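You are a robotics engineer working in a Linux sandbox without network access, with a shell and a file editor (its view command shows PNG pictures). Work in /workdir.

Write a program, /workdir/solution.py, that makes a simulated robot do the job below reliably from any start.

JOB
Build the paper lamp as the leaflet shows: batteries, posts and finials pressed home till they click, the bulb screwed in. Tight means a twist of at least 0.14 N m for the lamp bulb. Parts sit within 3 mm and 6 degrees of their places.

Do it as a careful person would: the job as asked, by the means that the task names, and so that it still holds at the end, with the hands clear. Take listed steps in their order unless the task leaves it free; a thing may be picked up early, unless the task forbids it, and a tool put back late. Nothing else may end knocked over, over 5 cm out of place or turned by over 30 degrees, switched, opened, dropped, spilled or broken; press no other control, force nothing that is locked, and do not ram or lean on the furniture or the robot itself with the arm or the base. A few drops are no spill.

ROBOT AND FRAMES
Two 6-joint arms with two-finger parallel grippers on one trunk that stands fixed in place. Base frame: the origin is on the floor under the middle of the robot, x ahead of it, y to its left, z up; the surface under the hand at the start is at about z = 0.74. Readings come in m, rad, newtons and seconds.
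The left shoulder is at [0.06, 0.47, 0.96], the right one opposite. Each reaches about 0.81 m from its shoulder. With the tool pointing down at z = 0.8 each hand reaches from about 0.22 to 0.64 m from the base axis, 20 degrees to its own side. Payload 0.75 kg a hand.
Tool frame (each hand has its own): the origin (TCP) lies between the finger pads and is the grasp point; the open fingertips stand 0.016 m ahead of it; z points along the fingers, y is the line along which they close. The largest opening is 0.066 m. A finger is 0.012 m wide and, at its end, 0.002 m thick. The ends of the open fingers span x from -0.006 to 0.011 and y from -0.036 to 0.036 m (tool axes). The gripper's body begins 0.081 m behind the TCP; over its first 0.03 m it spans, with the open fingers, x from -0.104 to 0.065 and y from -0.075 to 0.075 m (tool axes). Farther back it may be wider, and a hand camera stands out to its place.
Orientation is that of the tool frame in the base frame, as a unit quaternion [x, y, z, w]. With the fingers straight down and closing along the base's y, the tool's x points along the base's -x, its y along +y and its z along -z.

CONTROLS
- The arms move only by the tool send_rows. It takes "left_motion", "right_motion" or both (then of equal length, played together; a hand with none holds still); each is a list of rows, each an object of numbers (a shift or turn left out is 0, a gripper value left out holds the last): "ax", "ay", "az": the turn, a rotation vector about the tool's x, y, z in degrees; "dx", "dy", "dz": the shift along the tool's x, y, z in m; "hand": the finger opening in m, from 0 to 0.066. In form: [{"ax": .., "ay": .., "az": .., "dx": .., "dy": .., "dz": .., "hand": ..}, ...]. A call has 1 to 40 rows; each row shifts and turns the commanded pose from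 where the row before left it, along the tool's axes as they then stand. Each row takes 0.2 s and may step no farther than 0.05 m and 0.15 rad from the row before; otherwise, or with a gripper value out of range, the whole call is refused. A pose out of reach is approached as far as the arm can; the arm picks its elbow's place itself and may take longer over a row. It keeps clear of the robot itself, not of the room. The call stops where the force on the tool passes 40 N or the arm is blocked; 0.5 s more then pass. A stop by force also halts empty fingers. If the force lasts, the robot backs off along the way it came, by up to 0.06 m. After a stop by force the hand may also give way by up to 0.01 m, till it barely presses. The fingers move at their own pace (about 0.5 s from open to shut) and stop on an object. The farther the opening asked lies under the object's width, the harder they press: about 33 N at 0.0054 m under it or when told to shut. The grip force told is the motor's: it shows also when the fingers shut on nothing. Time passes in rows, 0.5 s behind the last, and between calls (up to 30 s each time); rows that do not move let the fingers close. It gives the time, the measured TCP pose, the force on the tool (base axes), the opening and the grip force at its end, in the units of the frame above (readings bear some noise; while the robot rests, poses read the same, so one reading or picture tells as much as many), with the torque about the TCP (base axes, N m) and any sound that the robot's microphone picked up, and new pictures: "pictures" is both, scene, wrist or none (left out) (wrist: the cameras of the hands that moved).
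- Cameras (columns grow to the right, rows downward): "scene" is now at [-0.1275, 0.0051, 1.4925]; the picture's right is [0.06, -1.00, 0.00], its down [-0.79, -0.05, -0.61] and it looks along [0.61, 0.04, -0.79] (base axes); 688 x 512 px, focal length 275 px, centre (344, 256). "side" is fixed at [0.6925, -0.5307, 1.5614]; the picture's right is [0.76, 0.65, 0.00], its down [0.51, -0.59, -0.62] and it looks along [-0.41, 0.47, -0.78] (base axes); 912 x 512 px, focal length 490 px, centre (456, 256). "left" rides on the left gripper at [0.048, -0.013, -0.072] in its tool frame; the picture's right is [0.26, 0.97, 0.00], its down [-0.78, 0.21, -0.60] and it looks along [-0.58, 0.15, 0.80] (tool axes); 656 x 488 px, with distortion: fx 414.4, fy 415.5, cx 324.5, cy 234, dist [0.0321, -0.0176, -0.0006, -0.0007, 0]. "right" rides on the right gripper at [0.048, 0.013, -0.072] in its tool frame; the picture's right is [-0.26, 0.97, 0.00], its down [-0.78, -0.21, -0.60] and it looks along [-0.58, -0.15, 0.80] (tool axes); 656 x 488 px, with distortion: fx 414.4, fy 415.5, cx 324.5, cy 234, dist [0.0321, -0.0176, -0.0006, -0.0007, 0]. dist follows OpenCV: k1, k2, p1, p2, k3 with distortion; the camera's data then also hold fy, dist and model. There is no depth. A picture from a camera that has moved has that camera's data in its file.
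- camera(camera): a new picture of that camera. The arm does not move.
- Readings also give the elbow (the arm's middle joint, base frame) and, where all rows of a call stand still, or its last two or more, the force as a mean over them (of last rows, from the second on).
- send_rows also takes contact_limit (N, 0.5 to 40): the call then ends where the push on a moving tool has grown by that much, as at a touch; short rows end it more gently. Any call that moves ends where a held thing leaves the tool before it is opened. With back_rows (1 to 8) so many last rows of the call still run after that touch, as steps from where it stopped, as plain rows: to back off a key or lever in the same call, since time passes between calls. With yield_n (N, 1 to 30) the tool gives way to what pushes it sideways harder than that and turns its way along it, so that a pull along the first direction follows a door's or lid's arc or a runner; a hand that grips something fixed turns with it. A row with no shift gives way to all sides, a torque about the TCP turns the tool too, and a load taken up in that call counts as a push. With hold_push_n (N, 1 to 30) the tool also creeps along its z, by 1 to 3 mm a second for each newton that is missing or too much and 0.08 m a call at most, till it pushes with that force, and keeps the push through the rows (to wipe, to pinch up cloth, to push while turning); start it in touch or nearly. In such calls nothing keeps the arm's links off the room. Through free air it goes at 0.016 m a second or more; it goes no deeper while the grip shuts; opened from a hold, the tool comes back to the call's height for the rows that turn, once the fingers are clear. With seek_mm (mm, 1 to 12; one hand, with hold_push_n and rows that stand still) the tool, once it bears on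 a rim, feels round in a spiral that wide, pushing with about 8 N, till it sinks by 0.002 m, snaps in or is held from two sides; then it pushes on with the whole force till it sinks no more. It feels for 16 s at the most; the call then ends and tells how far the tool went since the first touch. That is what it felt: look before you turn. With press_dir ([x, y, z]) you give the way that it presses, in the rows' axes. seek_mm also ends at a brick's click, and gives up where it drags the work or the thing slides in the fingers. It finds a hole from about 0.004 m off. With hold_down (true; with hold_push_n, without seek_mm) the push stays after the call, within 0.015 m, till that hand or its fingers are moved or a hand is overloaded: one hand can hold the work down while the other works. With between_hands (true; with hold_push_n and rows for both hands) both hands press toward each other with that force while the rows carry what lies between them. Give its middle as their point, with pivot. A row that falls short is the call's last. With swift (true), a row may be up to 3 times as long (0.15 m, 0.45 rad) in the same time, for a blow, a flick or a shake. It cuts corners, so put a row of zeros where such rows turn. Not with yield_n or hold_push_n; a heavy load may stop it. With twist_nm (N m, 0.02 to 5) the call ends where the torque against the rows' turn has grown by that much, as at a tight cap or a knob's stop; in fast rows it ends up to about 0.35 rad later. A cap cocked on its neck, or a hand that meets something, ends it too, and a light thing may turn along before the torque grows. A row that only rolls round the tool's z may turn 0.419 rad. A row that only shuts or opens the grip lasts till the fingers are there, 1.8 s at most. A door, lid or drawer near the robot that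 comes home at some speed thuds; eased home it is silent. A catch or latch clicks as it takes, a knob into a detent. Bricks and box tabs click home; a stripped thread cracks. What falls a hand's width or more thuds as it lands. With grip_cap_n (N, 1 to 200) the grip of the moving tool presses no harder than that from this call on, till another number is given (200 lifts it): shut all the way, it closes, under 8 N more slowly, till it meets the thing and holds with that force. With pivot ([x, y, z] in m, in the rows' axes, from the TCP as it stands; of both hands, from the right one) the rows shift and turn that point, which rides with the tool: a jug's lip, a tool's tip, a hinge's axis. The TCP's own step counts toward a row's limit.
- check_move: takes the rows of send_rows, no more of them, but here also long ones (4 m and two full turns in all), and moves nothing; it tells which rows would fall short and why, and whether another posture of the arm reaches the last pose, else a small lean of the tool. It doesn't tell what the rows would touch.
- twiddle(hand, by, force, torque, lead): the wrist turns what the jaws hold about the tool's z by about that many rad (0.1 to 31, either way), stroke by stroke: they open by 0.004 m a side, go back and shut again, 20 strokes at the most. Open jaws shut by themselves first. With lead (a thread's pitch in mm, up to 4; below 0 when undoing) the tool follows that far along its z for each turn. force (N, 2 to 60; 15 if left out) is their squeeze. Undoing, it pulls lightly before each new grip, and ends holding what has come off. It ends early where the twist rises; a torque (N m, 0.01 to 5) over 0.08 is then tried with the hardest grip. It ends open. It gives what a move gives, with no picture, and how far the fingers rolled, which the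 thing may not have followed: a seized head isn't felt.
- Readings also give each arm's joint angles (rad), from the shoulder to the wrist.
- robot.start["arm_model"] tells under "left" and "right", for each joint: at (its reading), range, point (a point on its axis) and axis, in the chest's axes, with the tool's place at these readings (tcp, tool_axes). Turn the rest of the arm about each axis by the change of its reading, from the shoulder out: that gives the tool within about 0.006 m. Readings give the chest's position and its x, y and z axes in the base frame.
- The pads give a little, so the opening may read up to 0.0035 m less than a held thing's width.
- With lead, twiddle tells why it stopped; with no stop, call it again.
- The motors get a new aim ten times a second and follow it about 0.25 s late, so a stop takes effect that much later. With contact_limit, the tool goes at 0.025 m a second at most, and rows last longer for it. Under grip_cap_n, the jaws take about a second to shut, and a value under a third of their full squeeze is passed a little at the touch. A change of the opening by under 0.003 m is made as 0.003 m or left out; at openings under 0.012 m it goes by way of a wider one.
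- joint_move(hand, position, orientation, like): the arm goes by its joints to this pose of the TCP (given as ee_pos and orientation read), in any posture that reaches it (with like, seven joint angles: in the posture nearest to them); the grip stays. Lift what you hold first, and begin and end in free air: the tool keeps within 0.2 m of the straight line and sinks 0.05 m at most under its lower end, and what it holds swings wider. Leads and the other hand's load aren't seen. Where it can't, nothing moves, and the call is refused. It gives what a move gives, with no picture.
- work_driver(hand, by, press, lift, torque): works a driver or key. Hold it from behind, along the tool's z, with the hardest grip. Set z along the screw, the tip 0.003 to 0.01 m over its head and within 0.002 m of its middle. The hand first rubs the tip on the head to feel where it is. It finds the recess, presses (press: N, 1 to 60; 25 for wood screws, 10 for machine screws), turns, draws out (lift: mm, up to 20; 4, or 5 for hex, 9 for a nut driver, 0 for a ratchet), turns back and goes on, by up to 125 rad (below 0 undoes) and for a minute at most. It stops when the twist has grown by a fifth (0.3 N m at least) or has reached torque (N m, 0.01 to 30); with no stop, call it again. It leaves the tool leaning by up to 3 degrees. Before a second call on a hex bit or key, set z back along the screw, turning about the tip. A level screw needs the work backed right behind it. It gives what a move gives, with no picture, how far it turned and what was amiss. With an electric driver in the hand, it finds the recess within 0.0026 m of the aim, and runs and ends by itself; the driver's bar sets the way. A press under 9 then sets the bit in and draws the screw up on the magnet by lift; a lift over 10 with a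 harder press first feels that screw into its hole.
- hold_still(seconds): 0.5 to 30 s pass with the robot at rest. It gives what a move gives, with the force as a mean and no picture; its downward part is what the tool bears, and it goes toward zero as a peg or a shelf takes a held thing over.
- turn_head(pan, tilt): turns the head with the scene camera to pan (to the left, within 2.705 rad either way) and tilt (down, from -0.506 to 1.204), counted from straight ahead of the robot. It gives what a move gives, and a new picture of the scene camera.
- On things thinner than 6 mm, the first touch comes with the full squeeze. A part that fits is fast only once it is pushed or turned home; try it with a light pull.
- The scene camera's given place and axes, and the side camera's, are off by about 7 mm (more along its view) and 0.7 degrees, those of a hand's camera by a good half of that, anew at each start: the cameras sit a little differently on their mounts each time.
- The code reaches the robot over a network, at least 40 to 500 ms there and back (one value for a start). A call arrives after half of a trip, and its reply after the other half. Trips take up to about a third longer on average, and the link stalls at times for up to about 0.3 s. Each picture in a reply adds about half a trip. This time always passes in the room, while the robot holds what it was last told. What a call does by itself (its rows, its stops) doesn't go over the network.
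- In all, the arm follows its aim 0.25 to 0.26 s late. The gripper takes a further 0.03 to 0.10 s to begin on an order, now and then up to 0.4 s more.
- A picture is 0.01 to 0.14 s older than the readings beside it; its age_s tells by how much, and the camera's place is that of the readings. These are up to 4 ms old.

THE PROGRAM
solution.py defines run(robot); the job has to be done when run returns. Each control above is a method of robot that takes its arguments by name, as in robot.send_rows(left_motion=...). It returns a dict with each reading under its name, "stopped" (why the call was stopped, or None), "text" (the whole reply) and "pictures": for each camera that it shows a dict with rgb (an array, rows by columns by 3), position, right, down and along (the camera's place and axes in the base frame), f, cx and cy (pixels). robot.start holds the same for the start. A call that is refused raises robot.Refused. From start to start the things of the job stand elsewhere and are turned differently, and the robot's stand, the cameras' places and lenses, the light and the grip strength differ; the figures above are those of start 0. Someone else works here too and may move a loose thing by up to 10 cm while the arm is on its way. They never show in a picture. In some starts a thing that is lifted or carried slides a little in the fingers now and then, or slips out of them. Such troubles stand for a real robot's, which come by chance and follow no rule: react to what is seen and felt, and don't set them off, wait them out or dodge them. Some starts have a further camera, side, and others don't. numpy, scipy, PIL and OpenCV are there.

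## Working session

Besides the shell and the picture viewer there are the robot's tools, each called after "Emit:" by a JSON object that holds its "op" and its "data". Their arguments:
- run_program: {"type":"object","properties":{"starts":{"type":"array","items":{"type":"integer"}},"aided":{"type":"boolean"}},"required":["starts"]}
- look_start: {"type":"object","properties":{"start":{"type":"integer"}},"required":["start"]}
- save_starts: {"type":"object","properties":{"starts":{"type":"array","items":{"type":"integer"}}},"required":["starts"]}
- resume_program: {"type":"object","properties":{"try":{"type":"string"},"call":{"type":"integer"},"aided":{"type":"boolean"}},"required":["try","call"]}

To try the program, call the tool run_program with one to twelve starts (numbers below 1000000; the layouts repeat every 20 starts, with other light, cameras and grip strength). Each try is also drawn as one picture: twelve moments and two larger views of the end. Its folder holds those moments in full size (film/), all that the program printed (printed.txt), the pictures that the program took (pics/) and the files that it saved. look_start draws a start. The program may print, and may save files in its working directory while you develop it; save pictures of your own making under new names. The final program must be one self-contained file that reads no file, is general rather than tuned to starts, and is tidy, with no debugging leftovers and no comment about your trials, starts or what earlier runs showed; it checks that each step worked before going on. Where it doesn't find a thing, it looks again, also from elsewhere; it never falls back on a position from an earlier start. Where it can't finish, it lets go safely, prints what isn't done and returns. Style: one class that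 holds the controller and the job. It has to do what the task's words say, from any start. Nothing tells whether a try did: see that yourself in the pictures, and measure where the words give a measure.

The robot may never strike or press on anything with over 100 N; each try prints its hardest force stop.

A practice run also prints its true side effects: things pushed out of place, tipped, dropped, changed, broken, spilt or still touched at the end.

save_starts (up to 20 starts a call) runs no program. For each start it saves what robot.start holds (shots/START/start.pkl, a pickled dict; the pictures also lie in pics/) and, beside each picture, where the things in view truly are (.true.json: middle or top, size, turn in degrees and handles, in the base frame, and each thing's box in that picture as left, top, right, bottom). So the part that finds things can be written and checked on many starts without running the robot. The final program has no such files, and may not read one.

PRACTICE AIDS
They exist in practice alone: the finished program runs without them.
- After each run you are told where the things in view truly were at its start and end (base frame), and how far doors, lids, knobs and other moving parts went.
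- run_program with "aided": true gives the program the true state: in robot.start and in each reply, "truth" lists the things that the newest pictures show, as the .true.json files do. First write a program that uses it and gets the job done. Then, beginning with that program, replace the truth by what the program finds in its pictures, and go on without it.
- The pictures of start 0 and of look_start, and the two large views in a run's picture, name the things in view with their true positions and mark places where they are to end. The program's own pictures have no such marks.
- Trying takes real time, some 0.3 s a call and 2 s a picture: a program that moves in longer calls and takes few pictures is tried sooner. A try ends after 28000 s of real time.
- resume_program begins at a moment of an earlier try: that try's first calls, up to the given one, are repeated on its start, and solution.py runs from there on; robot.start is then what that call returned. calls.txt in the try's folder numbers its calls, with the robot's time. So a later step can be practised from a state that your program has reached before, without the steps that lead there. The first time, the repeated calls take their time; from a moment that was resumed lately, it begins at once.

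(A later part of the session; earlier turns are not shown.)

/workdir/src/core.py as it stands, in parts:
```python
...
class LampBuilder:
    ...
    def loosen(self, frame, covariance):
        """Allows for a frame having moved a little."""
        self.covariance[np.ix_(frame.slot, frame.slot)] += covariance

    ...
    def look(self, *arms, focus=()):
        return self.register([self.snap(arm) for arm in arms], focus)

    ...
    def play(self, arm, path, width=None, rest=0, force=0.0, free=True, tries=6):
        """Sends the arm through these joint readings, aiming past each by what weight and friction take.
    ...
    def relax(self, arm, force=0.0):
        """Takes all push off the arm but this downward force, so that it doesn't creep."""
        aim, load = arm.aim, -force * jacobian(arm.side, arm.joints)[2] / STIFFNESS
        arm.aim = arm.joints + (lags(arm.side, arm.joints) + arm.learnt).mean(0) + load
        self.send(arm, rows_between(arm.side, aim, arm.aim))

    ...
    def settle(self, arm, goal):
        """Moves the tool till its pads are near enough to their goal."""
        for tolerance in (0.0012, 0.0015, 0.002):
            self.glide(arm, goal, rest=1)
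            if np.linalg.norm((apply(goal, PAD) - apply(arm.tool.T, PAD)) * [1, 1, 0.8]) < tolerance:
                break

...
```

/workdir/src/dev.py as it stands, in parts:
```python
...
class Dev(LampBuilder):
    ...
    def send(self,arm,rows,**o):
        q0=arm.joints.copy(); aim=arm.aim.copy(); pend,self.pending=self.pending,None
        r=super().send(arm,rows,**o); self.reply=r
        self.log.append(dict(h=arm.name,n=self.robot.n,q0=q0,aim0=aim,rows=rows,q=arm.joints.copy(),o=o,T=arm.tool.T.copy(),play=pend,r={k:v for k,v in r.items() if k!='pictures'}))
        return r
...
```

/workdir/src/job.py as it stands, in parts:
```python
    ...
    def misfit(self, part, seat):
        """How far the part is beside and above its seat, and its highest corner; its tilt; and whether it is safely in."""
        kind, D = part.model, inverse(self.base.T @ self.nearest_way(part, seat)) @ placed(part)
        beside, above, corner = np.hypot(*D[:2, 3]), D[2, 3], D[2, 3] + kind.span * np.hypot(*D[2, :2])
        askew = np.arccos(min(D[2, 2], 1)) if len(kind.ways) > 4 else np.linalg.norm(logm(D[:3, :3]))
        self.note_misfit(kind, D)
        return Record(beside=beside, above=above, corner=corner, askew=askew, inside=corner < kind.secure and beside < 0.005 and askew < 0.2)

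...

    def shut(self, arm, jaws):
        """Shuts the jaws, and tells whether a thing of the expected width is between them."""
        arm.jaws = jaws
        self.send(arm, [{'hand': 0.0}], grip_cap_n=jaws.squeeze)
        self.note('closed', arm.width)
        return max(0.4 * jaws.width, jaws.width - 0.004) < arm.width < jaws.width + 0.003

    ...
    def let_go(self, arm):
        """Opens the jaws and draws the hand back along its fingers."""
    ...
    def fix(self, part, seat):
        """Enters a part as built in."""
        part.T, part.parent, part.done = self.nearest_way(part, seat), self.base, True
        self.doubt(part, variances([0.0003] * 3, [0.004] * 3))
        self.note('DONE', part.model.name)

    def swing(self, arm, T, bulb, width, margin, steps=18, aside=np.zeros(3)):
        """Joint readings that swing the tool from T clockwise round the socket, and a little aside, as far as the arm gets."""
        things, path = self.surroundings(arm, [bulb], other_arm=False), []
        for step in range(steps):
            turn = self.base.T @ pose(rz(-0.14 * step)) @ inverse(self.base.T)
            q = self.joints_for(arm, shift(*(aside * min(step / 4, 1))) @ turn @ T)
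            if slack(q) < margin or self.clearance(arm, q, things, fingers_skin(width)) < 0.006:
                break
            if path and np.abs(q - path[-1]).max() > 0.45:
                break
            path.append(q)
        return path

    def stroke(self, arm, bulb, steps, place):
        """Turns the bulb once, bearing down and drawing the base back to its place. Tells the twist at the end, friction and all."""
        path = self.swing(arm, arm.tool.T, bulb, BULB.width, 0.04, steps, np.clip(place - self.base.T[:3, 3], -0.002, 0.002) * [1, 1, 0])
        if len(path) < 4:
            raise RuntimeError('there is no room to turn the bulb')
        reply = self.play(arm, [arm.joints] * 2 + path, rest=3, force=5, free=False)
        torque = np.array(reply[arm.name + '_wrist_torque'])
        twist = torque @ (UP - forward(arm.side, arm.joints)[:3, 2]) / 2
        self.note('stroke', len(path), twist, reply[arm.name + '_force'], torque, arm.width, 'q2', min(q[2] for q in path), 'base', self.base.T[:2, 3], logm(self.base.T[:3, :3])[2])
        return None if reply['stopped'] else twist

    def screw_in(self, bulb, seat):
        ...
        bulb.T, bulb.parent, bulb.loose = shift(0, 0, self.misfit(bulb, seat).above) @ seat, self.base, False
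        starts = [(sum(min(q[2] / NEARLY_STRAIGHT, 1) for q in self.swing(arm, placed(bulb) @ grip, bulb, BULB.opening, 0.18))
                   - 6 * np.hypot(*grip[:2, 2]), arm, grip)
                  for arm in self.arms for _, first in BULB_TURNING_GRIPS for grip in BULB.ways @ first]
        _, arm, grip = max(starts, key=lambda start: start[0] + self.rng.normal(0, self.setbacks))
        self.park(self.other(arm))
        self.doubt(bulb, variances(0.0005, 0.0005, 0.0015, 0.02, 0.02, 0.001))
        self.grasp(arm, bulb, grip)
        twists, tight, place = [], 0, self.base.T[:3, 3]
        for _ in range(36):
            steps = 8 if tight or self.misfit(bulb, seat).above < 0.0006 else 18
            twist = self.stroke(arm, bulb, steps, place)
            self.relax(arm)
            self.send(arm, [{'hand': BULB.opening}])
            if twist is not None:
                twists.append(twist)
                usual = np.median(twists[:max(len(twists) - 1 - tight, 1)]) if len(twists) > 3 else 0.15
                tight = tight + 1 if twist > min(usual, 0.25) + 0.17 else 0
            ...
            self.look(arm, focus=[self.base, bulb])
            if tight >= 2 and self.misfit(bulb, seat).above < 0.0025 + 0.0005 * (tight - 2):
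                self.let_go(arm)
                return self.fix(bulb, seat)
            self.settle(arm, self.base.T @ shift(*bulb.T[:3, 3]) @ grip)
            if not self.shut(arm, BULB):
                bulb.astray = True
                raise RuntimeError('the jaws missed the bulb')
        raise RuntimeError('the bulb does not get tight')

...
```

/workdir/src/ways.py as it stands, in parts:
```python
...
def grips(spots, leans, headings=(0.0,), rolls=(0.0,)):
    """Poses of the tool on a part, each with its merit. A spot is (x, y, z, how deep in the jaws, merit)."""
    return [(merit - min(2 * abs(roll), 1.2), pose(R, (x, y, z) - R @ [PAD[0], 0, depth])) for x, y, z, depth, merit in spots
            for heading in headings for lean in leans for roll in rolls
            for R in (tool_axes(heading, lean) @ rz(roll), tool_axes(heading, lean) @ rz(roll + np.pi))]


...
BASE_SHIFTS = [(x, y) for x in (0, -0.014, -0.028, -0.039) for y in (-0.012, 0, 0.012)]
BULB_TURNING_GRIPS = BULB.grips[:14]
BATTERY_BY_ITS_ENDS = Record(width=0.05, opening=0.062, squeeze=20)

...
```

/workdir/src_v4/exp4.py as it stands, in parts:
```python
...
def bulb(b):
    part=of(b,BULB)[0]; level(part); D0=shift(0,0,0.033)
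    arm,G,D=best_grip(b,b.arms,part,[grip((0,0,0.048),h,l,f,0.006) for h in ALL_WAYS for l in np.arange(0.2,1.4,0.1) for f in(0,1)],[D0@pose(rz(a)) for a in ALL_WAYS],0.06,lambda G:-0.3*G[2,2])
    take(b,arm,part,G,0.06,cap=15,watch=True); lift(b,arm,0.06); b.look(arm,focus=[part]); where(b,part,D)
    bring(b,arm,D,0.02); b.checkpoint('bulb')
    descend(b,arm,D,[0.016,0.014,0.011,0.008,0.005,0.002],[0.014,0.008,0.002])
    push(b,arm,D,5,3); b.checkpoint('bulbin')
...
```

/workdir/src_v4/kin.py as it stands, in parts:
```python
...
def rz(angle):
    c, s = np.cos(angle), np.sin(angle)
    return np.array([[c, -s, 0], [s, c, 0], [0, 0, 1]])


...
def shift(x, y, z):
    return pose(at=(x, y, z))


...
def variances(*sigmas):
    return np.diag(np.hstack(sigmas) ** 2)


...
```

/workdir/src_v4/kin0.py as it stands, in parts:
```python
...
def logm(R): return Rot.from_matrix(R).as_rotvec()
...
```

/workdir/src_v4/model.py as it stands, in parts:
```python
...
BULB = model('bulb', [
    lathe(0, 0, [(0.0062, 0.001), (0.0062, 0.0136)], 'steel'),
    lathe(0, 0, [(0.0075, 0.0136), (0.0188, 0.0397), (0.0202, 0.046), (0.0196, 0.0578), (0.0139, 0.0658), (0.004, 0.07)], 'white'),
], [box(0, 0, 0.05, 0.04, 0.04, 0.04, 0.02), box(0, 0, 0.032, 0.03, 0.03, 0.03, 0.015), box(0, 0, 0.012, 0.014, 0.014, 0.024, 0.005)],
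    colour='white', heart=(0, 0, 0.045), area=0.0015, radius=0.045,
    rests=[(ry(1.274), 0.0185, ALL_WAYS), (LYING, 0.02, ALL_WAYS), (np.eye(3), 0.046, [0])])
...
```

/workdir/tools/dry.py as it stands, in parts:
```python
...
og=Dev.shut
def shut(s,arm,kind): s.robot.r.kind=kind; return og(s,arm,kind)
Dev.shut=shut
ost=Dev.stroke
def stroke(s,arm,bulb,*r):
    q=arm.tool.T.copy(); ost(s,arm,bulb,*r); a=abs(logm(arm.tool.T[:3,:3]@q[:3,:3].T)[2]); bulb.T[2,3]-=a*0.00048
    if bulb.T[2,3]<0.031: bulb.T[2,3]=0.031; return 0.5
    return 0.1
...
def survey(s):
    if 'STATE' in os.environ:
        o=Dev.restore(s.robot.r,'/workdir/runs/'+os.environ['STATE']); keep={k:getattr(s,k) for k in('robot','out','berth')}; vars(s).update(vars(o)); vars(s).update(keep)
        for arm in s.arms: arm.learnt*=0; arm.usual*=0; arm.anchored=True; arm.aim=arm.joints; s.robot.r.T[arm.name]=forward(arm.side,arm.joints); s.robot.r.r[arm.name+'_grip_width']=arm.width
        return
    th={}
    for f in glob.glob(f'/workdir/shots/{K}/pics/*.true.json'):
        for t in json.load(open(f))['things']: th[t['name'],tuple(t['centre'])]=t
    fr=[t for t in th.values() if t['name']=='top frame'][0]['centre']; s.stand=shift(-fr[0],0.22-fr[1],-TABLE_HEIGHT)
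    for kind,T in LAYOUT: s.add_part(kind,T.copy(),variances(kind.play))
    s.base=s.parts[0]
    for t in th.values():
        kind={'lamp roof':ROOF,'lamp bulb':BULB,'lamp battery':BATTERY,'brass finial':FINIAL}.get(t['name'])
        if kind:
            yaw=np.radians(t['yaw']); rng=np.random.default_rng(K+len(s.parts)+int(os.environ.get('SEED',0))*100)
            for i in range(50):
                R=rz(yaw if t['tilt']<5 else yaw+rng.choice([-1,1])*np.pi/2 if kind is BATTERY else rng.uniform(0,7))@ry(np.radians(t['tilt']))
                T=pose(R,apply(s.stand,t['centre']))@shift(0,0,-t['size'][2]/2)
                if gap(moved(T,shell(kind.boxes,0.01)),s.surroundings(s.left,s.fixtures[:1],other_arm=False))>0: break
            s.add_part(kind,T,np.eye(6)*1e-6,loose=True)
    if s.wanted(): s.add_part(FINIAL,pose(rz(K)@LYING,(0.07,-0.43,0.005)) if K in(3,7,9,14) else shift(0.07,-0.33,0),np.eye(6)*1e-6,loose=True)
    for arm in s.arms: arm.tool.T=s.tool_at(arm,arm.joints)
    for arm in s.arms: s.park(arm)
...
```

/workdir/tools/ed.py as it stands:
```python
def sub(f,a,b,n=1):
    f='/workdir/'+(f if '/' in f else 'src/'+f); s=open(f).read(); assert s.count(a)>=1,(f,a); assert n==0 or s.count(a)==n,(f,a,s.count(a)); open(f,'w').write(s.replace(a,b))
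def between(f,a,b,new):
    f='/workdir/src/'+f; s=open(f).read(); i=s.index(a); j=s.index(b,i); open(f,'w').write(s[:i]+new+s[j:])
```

```bash
cd /workdir && sed -i 's/arm.anchored=True/arm.drift=0/' tools/dry.py && ls runs | tail -30 && for r in runs/020* runs/017*; do echo $r; grep -E "stroke|misfit bulb|DONE bulb" $r/dev.txt | awk '/stroke/{printf " %s:%.2f", $4, $5; s=1} /misfit bulb/{if(s){gsub(/[][]/," "); printf "(%s)", $7; s=0}} /DONE/{printf " DONE"} END{print ""}'; done
```

```text
017_start124
017_start126
017_start130
017_start132
017_start135
017_start137
017_start139
018_start123
018_start132
018_start137
019_start132
019_start137
019_start143
019_start150
019_start152
019_start154
019_start157
019_start177
020_start140
020_start145
020_start147
020_start148
020_start149
020_start151
020_start153
020_start158
020_start172
020_start174
020_start197
021_start153
runs/020_start140
 15:0.15(7.4) 15:0.15(6.6) 15:0.09(5.8) 15:0.12(5.8) 15:0.12(4.9) 15:0.13(3.9) 15:0.15(3.1) 15:0.14(2.2) 15:0.07(1.5) 15:0.07(0.5) 8:0.11(0.1) 8:0.43 8:0.42(-0.) DONE
runs/020_start145
 15:0.08(9.9) 15:0.09(7.4) 15:0.09(8.8) 15:0.10(6.1) 15:0.15(4.7) 15:0.12(4.) 15:0.08(4.9) 15:0.05(2.6) 15:0.09(1.7) 15:0.57 8:0.26(1.1) 15:0.58 8:0.28(1.2) DONE
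runs/020_start147
 18:0.11(7.5) 18:0.16(6.4) 18:0.16(5.4) 18:0.15(4.3) 18:0.14(3.2) 18:0.18(2.1) 18:0.19(1.1) 18:0.64 8:0.43(0.1) DONE
runs/020_start148
 15:0.09(7.8) 15:0.07(6.7) 15:0.03(5.8) 15:0.16(5.1) 15:0.11(4.1) 15:0.08(3.2) 15:0.08(2.4) 15:0.12(1.5) 15:0.11(0.5) 8:0.01(0.1) 8:0.34 8:0.33(0.1) DONE
runs/020_start149
 15:0.07(7.4) 15:0.09(6.4) 15:0.05(5.7) 15:0.10(4.8) 15:-0.05(3.8) 15:0.10(3.1) 15:0.08(2.2) 15:0.07(1.3) 15:0.01(0.4) 8:0.11(-0.1) 8:0.35 8:0.36(-0.2) DONE
runs/020_start151
 15:0.11(7.4) 15:0.13(6.5) 15:0.09(5.7) 15:0.10(4.8) 15:0.04(3.9) 15:0.07(3.1) 15:0.05(2.1) 15:0.12(1.2) 15:0.05(0.3) 8:0.11(1.8) 15:0.46 8:0.26(1.1) 15:0.50 8:0.31(1.4) DONE
runs/020_start153
 17:0.08(7.3) 17:0.07(6.3) 17:0.15(5.3) 17:0.12(4.3) 17:0.06(3.3) 17:0.13(2.3) 17:0.12(1.3) 17:0.09(0.3) 8:0.33 8:0.27(-0.2) DONE
runs/020_start158
 14:0.13(7.6) 14:0.09(6.8) 14:0.09(6.1) 14:0.07(5.1) 14:0.12(4.4) 14:0.14(3.5) 14:0.11(2.7) 14:0.13(1.8) 14:0.08(1.) 14:0.12(0.1) 8:0.42 8:0.40(-0.2) DONE
runs/020_start172
 12:0.04(7.6) 12:0.03(7.1) 12:0.08(8.7) 12:0.10(9.9) 12:0.05(10.6) 12:0.11(11.5) 12:0.07(11.6) 12:0.13(11.8) 12:0.10(12.3) 12:0.05(12.8) 12:-0.02(13.1) 12:0.17(13.5) 12:0.42 8:0.42(13.1) 8:0.41(12.7) 8:0.28(11.2) 8:0.36(12.1) 8:0.39(10.6) 8:0.43(11.1) 8:0.39(11.4) 8:0.44(11.8) 8:0.44(10.8) 8:0.39(9.5) 8:0.43(10.5) 8:0.39(9.4) 8:0.37(10.3) 8:0.40(11.) 8:0.43(11.4) 8:0.43(10.2) 8:0.40(9.7) DONE
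runs/020_start174
 15:0.14(7.5) 15:0.13(6.6) 15:0.14(5.8) 15:-0.07(4.9) 15:0.13(4.) 15:0.19(3.1) 15:0.17(2.1) 15:0.09(1.3) 15:0.11(0.4) 8:0.07(0.) 8:0.25(-0.1) 8:0.28(-0.1) 8:0.23(-0.1) 8:0.23(-0.1) 8:0.28(-0.1) 8:0.22(-0.1) 8:0.22(-0.1) 8:0.22(-0.1) 8:0.27(-0.1) 8:0.23(-0.1) 8:0.18(-0.1) 8:0.20(-0.1) 8:0.19(-0.1) 8:0.21(-0.1) 8:0.24(-0.1) 8:0.20(-0.1) 8:0.20(-0.1) 8:0.24(-0.1) 8:0.24(-0.1) 8:0.23(-0.1) 8:0.15(-0.2) 8:0.22(-0.1) 8:0.22(-0.2) 8:0.23(-0.1) 8:0.25(-0.1) 8:0.23(-0.1) 8:0.25(0.) 8:0.25(-0.) 8:0.29(0.) 8:0.27(0.) 8:0.25(-0.) 8:0.29(0.) 8:0.33(-0.) 8:0.22(-0.) 8:0.23(-0.) 8:0.26(-0.) 8:0.27(-0.) 8:0.26(0.) 8:0.28(-0.1) 8:0.26(-0.) 8:0.33(-0.1) 8:0.31(-0.1) 8:0.24(-0.1) 8:0.27(-0.) 8:0.35(-0.) 8:0.28(-0.) 8:0.20(-0.1) 8:0.25(-0.1) 8:0.27(-0.1) 8:0.24(-0.1) 8:0.21(-0.1) 8:0.27(-0.1) 8:0.24(-0.1) 8:0.25(-0.1) 8:0.28(-0.1) 8:0.22(-0.1) 8:0.24(-0.1) 8:0.21(-0.1) 8:0.21(-0.1) 8:0.23(-0.1) 8:0.29(-0.1) 8:0.19(-0.1) 8:0.30(0.) 8:0.37 8:0.29(0.1) 8:0.41(0.1) 8:0.34(0.1) 8:0.38(0.1) 8:0.32(0.1) 8:0.27(0.1) 8:0.37(0.) 8:0.36(0.1) 8:0.33(0.) 8:0.35(0.1) 8:0.30(0.1) 8:0.34(0.1) 8:0.43 8:0.36(0.1) 8:0.40(0.1) 8:0.33(0.1) 8:0.40(0.1) 8:0.36(0.1) 8:0.35(0.1) 8:0.36(0.) 8:0.36(0.) 8:0.38(0.) 8:0.33(0.1) 8:0.30(0.1) 8:0.34(0.1) 8:0.39(0.1) 8:0.40(0.1) 8:0.30(0.1) 8:0.40(0.1) 8:0.37(0.1) 8:0.42 8:0.31(0.1) 8:0.34(0.1) 8:0.33(0.1) 8:0.33 8:0.31(0.1) 8:0.33 8:0.29(0.1) 8:0.31(0.1) 8:0.28(0.2) 8:0.30(0.1) 8:0.26(0.2) 8:0.29(0.1) 8:0.28(0.1) 8:0.32(0.2) 8:0.28(0.1) 8:0.34(0.2) 8:0.33(0.1) 8:0.28(0.1) 8:0.31(0.1) 8:0.33(0.1) 8:0.30(0.2) 8:0.32(0.2) 8:0.29(0.1) 8:0.36(0.2) 8:0.31(0.2) 8:0.29(0.2) 8:0.31(0.2) 8:0.34(0.2) 8:0.30(0.2) 8:0.29(0.2) 8:0.32(0.2) 8:0.28(0.2) 8:0.33(0.2) 8:0.31(0.2) 8:0.31(0.2) 8:0.35(0.2) 8:0.31(0.2) 8:0.30(0.2) 8:0.32(0.2) 8:0.20(0.1) 8:0.31(0.) 8:0.30(0.) 8:0.24(0.)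 8:0.24(0.) 8:0.25(-0.) 8:0.26(-0.) 8:0.26(-0.1) 8:0.25(-0.) 8:0.30(-0.1) 8:0.23(-0.1) 8:0.22(-0.1) 8:0.30(-0.1) 8:0.22(-0.1) 8:0.26(-0.1) 8:0.28(-0.1) 8:0.22(-0.1) 8:0.26(-0.1) 8:0.26(-0.1) 8:0.24(-0.1) 8:0.27(-0.1) 8:0.25(-0.1) 8:0.27(-0.2) 8:0.21(-0.2) 8:0.22(-0.1) 8:0.21(-0.2) 8:0.21(-0.2) 8:0.28(-0.2) 8:0.26(-0.2) 8:0.24(-0.2) 8:0.24(-0.2) 8:0.23(-0.2) 8:0.29(-0.2) 8:0.34(-0.2) 8:0.28(-0.2) 8:0.28(-0.2) 8:0.26(-0.1) 8:0.22(-0.1) 8:0.25(-0.1) 8:0.23(-0.1) 8:0.22(-0.1) 8:0.26(-0.1) 8:0.33(-0.2) 8:0.29(-0.2) 8:0.18(-0.2) 8:0.31(-0.2) 8:0.27(-0.2) 8:0.24(-0.2) 8:0.26(-0.2) 8:0.26(-0.2) 8:0.32(-0.2) 8:0.23(-0.2) 8:0.25(-0.2) 8:0.26(-0.3) 8:0.26(-0.2) 8:0.32(-0.3) 8:0.25(-0.2) 8:0.35(-0.3) 8:0.31(-0.3) 8:0.27(-0.3) 8:0.30(-0.3) 8:0.34(-0.3) 8:0.24(-0.3) 8:0.15(-0.3) 8:0.32(-0.3) 8:0.30(-0.3) 8:0.29(-0.3) 8:0.32(-0.3) 8:0.30(-0.3) 8:0.25(-0.3) 8:0.34(-0.3) 8:0.30(-0.3) 8:0.32(-0.) 8:0.20(-0.1) 8:0.23(-0.1) 8:0.29(-0.1) 8:0.25(-0.1) 8:0.28(-0.1) 8:0.28(-0.1) 8:0.32(-0.1) 8:0.28(-0.2) 8:0.33(-0.2) 8:0.34(-0.2) 8:0.31(-0.2) 8:0.32(-0.2) 8:0.32(-0.2) 8:0.28(-0.2) 8:0.17(-0.2) 8:0.27(-0.2) 8:0.33(-0.2) 8:0.35(-0.2) 8:0.29(-0.2) 8:0.30(-0.2) 8:0.19(-0.2) 8:0.20(-0.2) 8:0.27(-0.2) 8:0.24(-0.2) 8:0.29(-0.3) 8:0.26(-0.2) 8:0.37(-0.2) 8:0.33(-0.2) 8:0.31(-0.2) 8:0.28(-0.2) 8:0.37(-0.2) 8:0.35(-0.2) 8:0.30(-0.3) 8:0.36(-0.3) 8:0.36(-0.2) 8:0.33 8:0.32(0.3) 8:0.29(0.2) 8:0.33(0.3) 8:0.31(0.2) 8:0.39(0.2) 8:0.35(0.2) 8:0.34(0.2) 8:0.33(0.2) 8:0.34(0.2) 8:0.35(0.3) 8:0.36(0.2) 8:0.36(0.3) 8:0.32(0.2) 8:0.37(0.2) 8:0.35(0.2) 8:0.41(0.2) 8:0.38(0.2) 8:0.40(0.3) 8:0.32(0.2) 8:0.40(0.2) 8:0.36(0.3) 8:0.35(0.3) 8:0.35(0.3) 8:0.29(0.2) 8:0.37(0.2) 8:0.42 8:0.34(0.2) 8:0.30(0.2) 8:0.36(0.2) 8:0.39(0.3) 8:0.43 8:0.37(0.3) 8:0.33(0.3) 8:0.43 8:0.34(0.2) 4:0.62 4:0.54(0.1) DONE
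runs/020_start197
 9:0.01(7.8) 9:0.03(7.4) 9:0.06(6.9) 9:0.03(6.3) 9:0.03(5.7) 9:0.02(5.2) 9:0.11(4.7) 9:0.03(4.2) 9:0.07(3.7) 9:0.10(3.3) 9:0.07(2.8) 9:0.00(2.3) 9:0.01(1.8) 9:0.02(1.4) 9:0.05(0.7) 9:0.05(0.3) 8:0.44 8:0.49(-0.3) DONE
runs/017_start101
 18:0.09(7.6) 18:0.13(6.6) 18:0.13(5.5) 18:0.18(4.5) 18:0.10(3.4) 18:0.07(2.2) 18:0.10(1.3) 18:0.44(0.3) 18:0.28(0.2) DONE
runs/017_start122
 14:0.10(8.) 14:0.07(7.) 14:0.09(6.3) 14:0.11(5.4) 14:0.10(4.6) 14:0.05(3.8) 14:0.09(2.9) 14:0.06(2.1) 14:0.12(2.1) 15:0.16(1.3) 9:0.48(0.4) 9:0.41(0.4) DONE
runs/017_start123
 12:0.14(7.2) 12:0.18(6.6) 12:0.16(5.9) 12:0.20(5.1) 12:0.19(4.5) 12:0.13(3.8) 12:0.24(3.1) 13:0.19(2.5) 13:0.15(1.7) 13:0.19(1.2) 13:0.12(0.3) 13:0.52(-0.2) 13:0.11(-0.3) 4:0.24(-0.5) 4:0.19(-0.3) 4:0.23(-0.4) 16:0.58(-0.1) 16:0.62(0.) DONE
runs/017_start124
 18:0.14(7.3) 18:0.12(6.3) 18:0.11(5.2) 18:0.10(4.2) 18:0.10(3.1) 18:0.15(2.) 18:0.13(1.) 18:0.51(0.) 18:0.41(0.) DONE
runs/017_start126
 18:0.07(7.6) 18:0.09(6.6) 18:0.04(5.4) 18:0.13(4.3) 18:0.08(3.3) 18:0.12(2.1) 18:0.05(1.) 18:0.56(-0.) 18:0.35(-0.1) DONE
runs/017_start130
 17:0.11(8.) 17:0.21(7.) 17:0.16(6.1) 17:0.08(5.1) 17:0.14(4.) 17:0.13(3.) 17:0.11(2.) 17:0.13(1.) 17:0.50(0.5) 17:0.32(0.8) DONE
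runs/017_start132
 14:0.17(7.8) 14:0.16(6.9) 14:0.23(6.4) 14:0.23(5.4) 14:0.11(4.6) 13:0.09(3.9) 13:0.08(3.2) 13:0.12(2.4) 13:0.07(1.5) 13:0.14(1.) 11:0.31(2.4) 11:0.42(0.8) 11:0.38(0.9) DONE
runs/017_start135
 18:0.05(7.5) 18:0.13(6.4) 18:0.09(5.3) 18:0.13(4.2) 18:0.13(3.1) 18:0.09(2.1) 18:0.05(1.) 18:0.55(-0.) 18:0.32(-0.1) DONE
runs/017_start137
 7:0.08(7.8) 7:0.10(7.4) 7:0.11(7.1) 7:0.07(6.5) 7:0.07(6.2) 7:0.08(5.9) 7:0.07(5.4) 7:0.07(5.) 7:0.11(4.7) 7:0.06(4.3) 7:0.06(3.8) 7:0.10(3.5) 7:0.11(3.2) 7:0.07(2.8) 7:0.14(2.4) 7:0.11(2.) 7:0.07(1.6) 7:0.09(1.2) 7:0.08(0.9) 7:0.02(0.4) 7:0.04(0.1) 7:0.18(-0.3) 7:0.36(-0.5) 7:0.36(-0.6) DONE
runs/017_start139
 18:0.12(7.5) 18:0.12(6.5) 18:0.16(5.5) 18:0.13(4.3) 18:0.14(3.3) 18:0.17(2.2) 18:0.14(1.) 18:0.47(0.1) 18:0.28(0.) 18:0.38(-0.) 18:0.27(-0.) 18:0.23(-0.1) 18:0.44(-0.1) 18:0.46(-0.1) DONE
```

```bash
cd /workdir && cat tools/ed.py && cat > /tmp/e1.py <<'EOF'
exec(open('/workdir/tools/ed.py').read())
sub('job.py','''    def shut(self, arm, jaws):
        """Shuts the jaws, and tells whether a thing of the expected width is between them."""
        arm.jaws = jaws
        self.send(arm, [{'hand': 0.0}], grip_cap_n=jaws.squeeze)
''','''    def shut(self, arm, jaws, harder=0.0):
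        """Shuts the jaws, and tells whether a thing of the expected width is between them."""
        arm.jaws = jaws
        self.send(arm, [{'hand': 0.0}], grip_cap_n=jaws.squeeze + harder)
''')
sub('job.py','''        reply = self.play(arm, [arm.joints] * 2 + path, rest=3, force=5, free=False)
''','''        reply = self.play(arm, [arm.joints] * 2 + path, rest=3, force=5, free=False)
        bulb.T[2, 3] = max(bulb.T[2, 3] - THREAD_LEAD * SWING_STEP * len(path) / (2 * np.pi), BULB.seats[0][2, 3])
''')
sub('job.py','rz(-0.14 * step)','rz(-SWING_STEP * step)')
between('job.py','''        twists, tight, place = [], 0, self.base.T[:3, 3]
''','''        raise RuntimeError('the bulb does not get tight')''','''        twists, tight, stalled, place = [], 0, 0, self.base.T[:3, 3]
        for _ in range(45):
            stalled += self.misfit(bulb, seat).above < 0.0006
            steps = 8 if tight or stalled else 18
            twist = self.stroke(arm, bulb, steps, place)
            self.relax(arm)
            self.send(arm, [{'hand': BULB.opening}])
            if twist is not None:
                twists.append(twist)
                friction = min(np.median(twists[:5]), 0.18) if len(twists) > 3 else 0.15
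                tight = tight + 1 if twist - friction > np.interp(stalled, (8, 20), (0.17, 0.08)) else 0
                start = self.base.T @ shift(*bulb.T[:3, 3]) @ grip
                self.play(arm, self.swing(arm, start, bulb, BULB.opening, 0.05, steps)[::-2] or [arm.joints], rest=1)
            self.loosen(self.base, variances(0.0015, 0.0015, 0, 0, 0, 0.03))
            self.loosen(bulb, variances(0, 0, 0.001, 0.003, 0.003, 0))
            self.look(arm, focus=[self.base, bulb])
            if tight >= 2 and self.misfit(bulb, seat).above < 0.0025 + 0.0005 * (tight - 2):
                self.let_go(arm)
                return self.fix(bulb, seat)
            self.settle(arm, self.base.T @ shift(*bulb.T[:3, 3]) @ grip)
            if not self.shut(arm, BULB, 0 if tight else np.interp(stalled, (3, 7), (0, 10))):
                bulb.astray = True
                raise RuntimeError('the jaws missed the bulb')
''')
sub('ways.py','''BULB_TURNING_GRIPS = BULB.grips[:14]
''','''BULB_TURNING_GRIPS, SWING_STEP, THREAD_LEAD = BULB.grips[:14], 0.14, 0.003
''')
EOF
python3 /tmp/e1.py; grep -n "the bulb does not get tight" -B32 -A2 src/job.py
```

```text
def sub(f,a,b,n=1):
    f='/workdir/'+(f if '/' in f else 'src/'+f); s=open(f).read(); assert s.count(a)>=1,(f,a); assert n==0 or s.count(a)==n,(f,a,s.count(a)); open(f,'w').write(s.replace(a,b))
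def between(f,a,b,new):
    f='/workdir/src/'+f; s=open(f).read(); i=s.index(a); j=s.index(b,i); open(f,'w').write(s[:i]+new+s[j:])
495-        """Turns the bulb stroke by stroke till the pads slip on it against a twist well beyond what is asked."""
496-        bulb.T, bulb.parent, bulb.loose = shift(0, 0, self.misfit(bulb, seat).above) @ seat, self.base, False
497-        starts = [(sum(min(q[2] / NEARLY_STRAIGHT, 1) for q in self.swing(arm, placed(bulb) @ grip, bulb, BULB.opening, 0.18))
498-                   - 6 * np.hypot(*grip[:2, 2]), arm, grip)
499-                  for arm in self.arms for _, first in BULB_TURNING_GRIPS for grip in BULB.ways @ first]
500-        _, arm, grip = max(starts, key=lambda start: start[0] + self.rng.normal(0, self.setbacks))
501-        self.park(self.other(arm))
502-        self.doubt(bulb, variances(0.0005, 0.0005, 0.0015, 0.02, 0.02, 0.001))
503-        self.grasp(arm, bulb, grip)
504-        twists, tight, stalled, place = [], 0, 0, self.base.T[:3, 3]
505-        for _ in range(45):
506-            stalled += self.misfit(bulb, seat).above < 0.0006
507-            steps = 8 if tight or stalled else 18
508-            twist = self.stroke(arm, bulb, steps, place)
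509-            self.relax(arm)
510-            self.send(arm, [{'hand': BULB.opening}])
511-            if twist is not None:
512-                twists.append(twist)
513-                friction = min(np.median(twists[:5]), 0.18) if len(twists) > 3 else 0.15
514-                tight = tight + 1 if twist - friction > np.interp(stalled, (8, 20), (0.17, 0.08)) else 0
515-                start = self.base.T @ shift(*bulb.T[:3, 3]) @ grip
516-                self.play(arm, self.swing(arm, start, bulb, BULB.opening, 0.05, steps)[::-2] or [arm.joints], rest=1)
517-            self.loosen(self.base, variances(0.0015, 0.0015, 0, 0, 0, 0.03))
518-            self.loosen(bulb, variances(0, 0, 0.001, 0.003, 0.003, 0))
519-            self.look(arm, focus=[self.base, bulb])
520-            if tight >= 2 and self.misfit(bulb, seat).above < 0.0025 + 0.0005 * (tight - 2):
521-                self.let_go(arm)
522-                return self.fix(bulb, seat)
523-            self.settle(arm, self.base.T @ shift(*bulb.T[:3, 3]) @ grip)
524-            if not self.shut(arm, BULB, 0 if tight else np.interp(stalled, (3, 7), (0, 10))):
525-                bulb.astray = True
526-                raise RuntimeError('the jaws missed the bulb')
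527:        raise RuntimeError('the bulb does not get tight')
528-
529-    def base_way(self, goal):
```

```bash
cd /workdir && cat > /tmp/e1.py <<'EOF'
exec(open('/workdir/tools/ed.py').read())
sub('job.py','twists, tight, stalled, place = [], 0, 0, self.base.T[:3, 3]','twists, tight, stalled, harder, place = [], 0, 0, 0.0, self.base.T[:3, 3]')
sub('job.py','''            if not self.shut(arm, BULB, 0 if tight else np.interp(stalled, (3, 7), (0, 10))):
''','''            harder = min(harder + 2.5 * (stalled > 3 and not tight), 10)
            if not self.shut(arm, BULB, harder):
''')
sub('job.py','''        """Turns the bulb stroke by stroke till the pads slip on it against a twist well beyond what is asked."""
''','''        """Turns the bulb stroke by stroke till the pads slip on it against a twist well beyond what is asked.

        The first strokes tell the joints' friction. If the pads slip too early, they squeeze harder."""
''')
sub('tools/dry.py','''ost(s,arm,bulb,*r); a=abs(logm(arm.tool.T[:3,:3]@q[:3,:3].T)[2]); bulb.T[2,3]-=a*0.00048''','''ost(s,arm,bulb,*r)''')
sub('tools/dry.py','def shut(s,arm,kind): s.robot.r.kind=kind; return og(s,arm,kind)','def shut(s,arm,kind,*a): s.robot.r.kind=kind; return og(s,arm,kind,*a)')
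EOF
python3 /tmp/e1.py; ./build.sh full; time tools/dryall.sh "0 1 2 3 7 12 14 17 19 15"
```

```text
0: 17 done 17 takes 0 lay 1 pass 0 noobs 1 room |   | [440 1114] pics 297 cpu 48.7
1: 17 done 17 takes 0 lay 0 pass 0 noobs 1 room |   | [431 1126] pics 297 cpu 46.96
2: 17 done 19 takes 2 lay 1 pass 0 noobs 1 room |   | [468 1185] pics 311 cpu 75.97
3: 17 done 19 takes 2 lay 2 pass 0 noobs 1 room |   | [479 1234] pics 308 cpu 84.77
7: 17 done 18 takes 1 lay 0 pass 0 noobs 0 room |   | [424 1085] pics 301 cpu 51.11
12: 17 done 18 takes 1 lay 2 pass 0 noobs 1 room |   | [461 1173] pics 303 cpu 76.73
14: 17 done 20 takes 3 lay 1 pass 0 noobs 1 room |   | [479 1203] pics 314 cpu 91.2
17: 17 done 19 takes 2 lay 2 pass 0 noobs 1 room |   | [524 1282] pics 331 cpu 83.77
19: 17 done 18 takes 1 lay 0 pass 0 noobs 0 room |   | [405 1022] pics 287 cpu 66.66
15: 17 done 19 takes 2 lay 0 pass 0 noobs 0 room |   | [424 1110] pics 286 cpu 66.78
real	6m7.022s
user	11m33.278s
sys	0m0.947s
```

```bash
cd /workdir && for r in runs/020* ; do echo "$r $(tail -1 $r/printed.txt | cut -c1-100) $(grep -c SETBACK $r/dev.txt) $(tail -1 $r/dev.txt)"; done; cp -r src src_v5
```

```text
runs/020_start140 The lamp is built. 1 [839 1396] cpu 210.6 real 3164 MB 269
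runs/020_start145 The lamp is built. 2 [978 1634] cpu 250.9 real 3788 MB 281
runs/020_start147 The lamp is built. 1 [802 1370] cpu 206.6 real 3110 MB 273
runs/020_start148 Not put in: 2 x panel, 1 x frame, 4 x finial, 1 x roof. 14 [823 1494] cpu 232.9 real 3095 MB 277
runs/020_start149 Not put in: 4 x panel, 1 x frame, 4 x finial, 1 x roof. 14 [499 894] cpu 127.6 real 2023 MB 249
runs/020_start151 Not put in: 4 x panel, 1 x frame, 4 x finial, 1 x roof. 14 [529 976] cpu 150.3 real 2104 MB 184
runs/020_start153 The lamp is built. 2 [1251 1881] cpu 325.2 real 4537 MB 310
runs/020_start158 Not put in: 3 x post, 4 x panel, 1 x frame, 4 x finial, 1 x roof. 14 [513 1035] cpu 131.7 real 2280 MB 244
runs/020_start172 Not put in: 1 x finial, 1 x roof. 16 [918 1441] cpu 204.7 real 3338 MB 217
runs/020_start174 Not put in: 1 x finial, 1 x roof. 31 [3162 5567] cpu 427.5 real 1.18e+04 MB 292
runs/020_start197 The lamp is built. 7 [1136 1883] cpu 297.8 real 4395 MB 203
```

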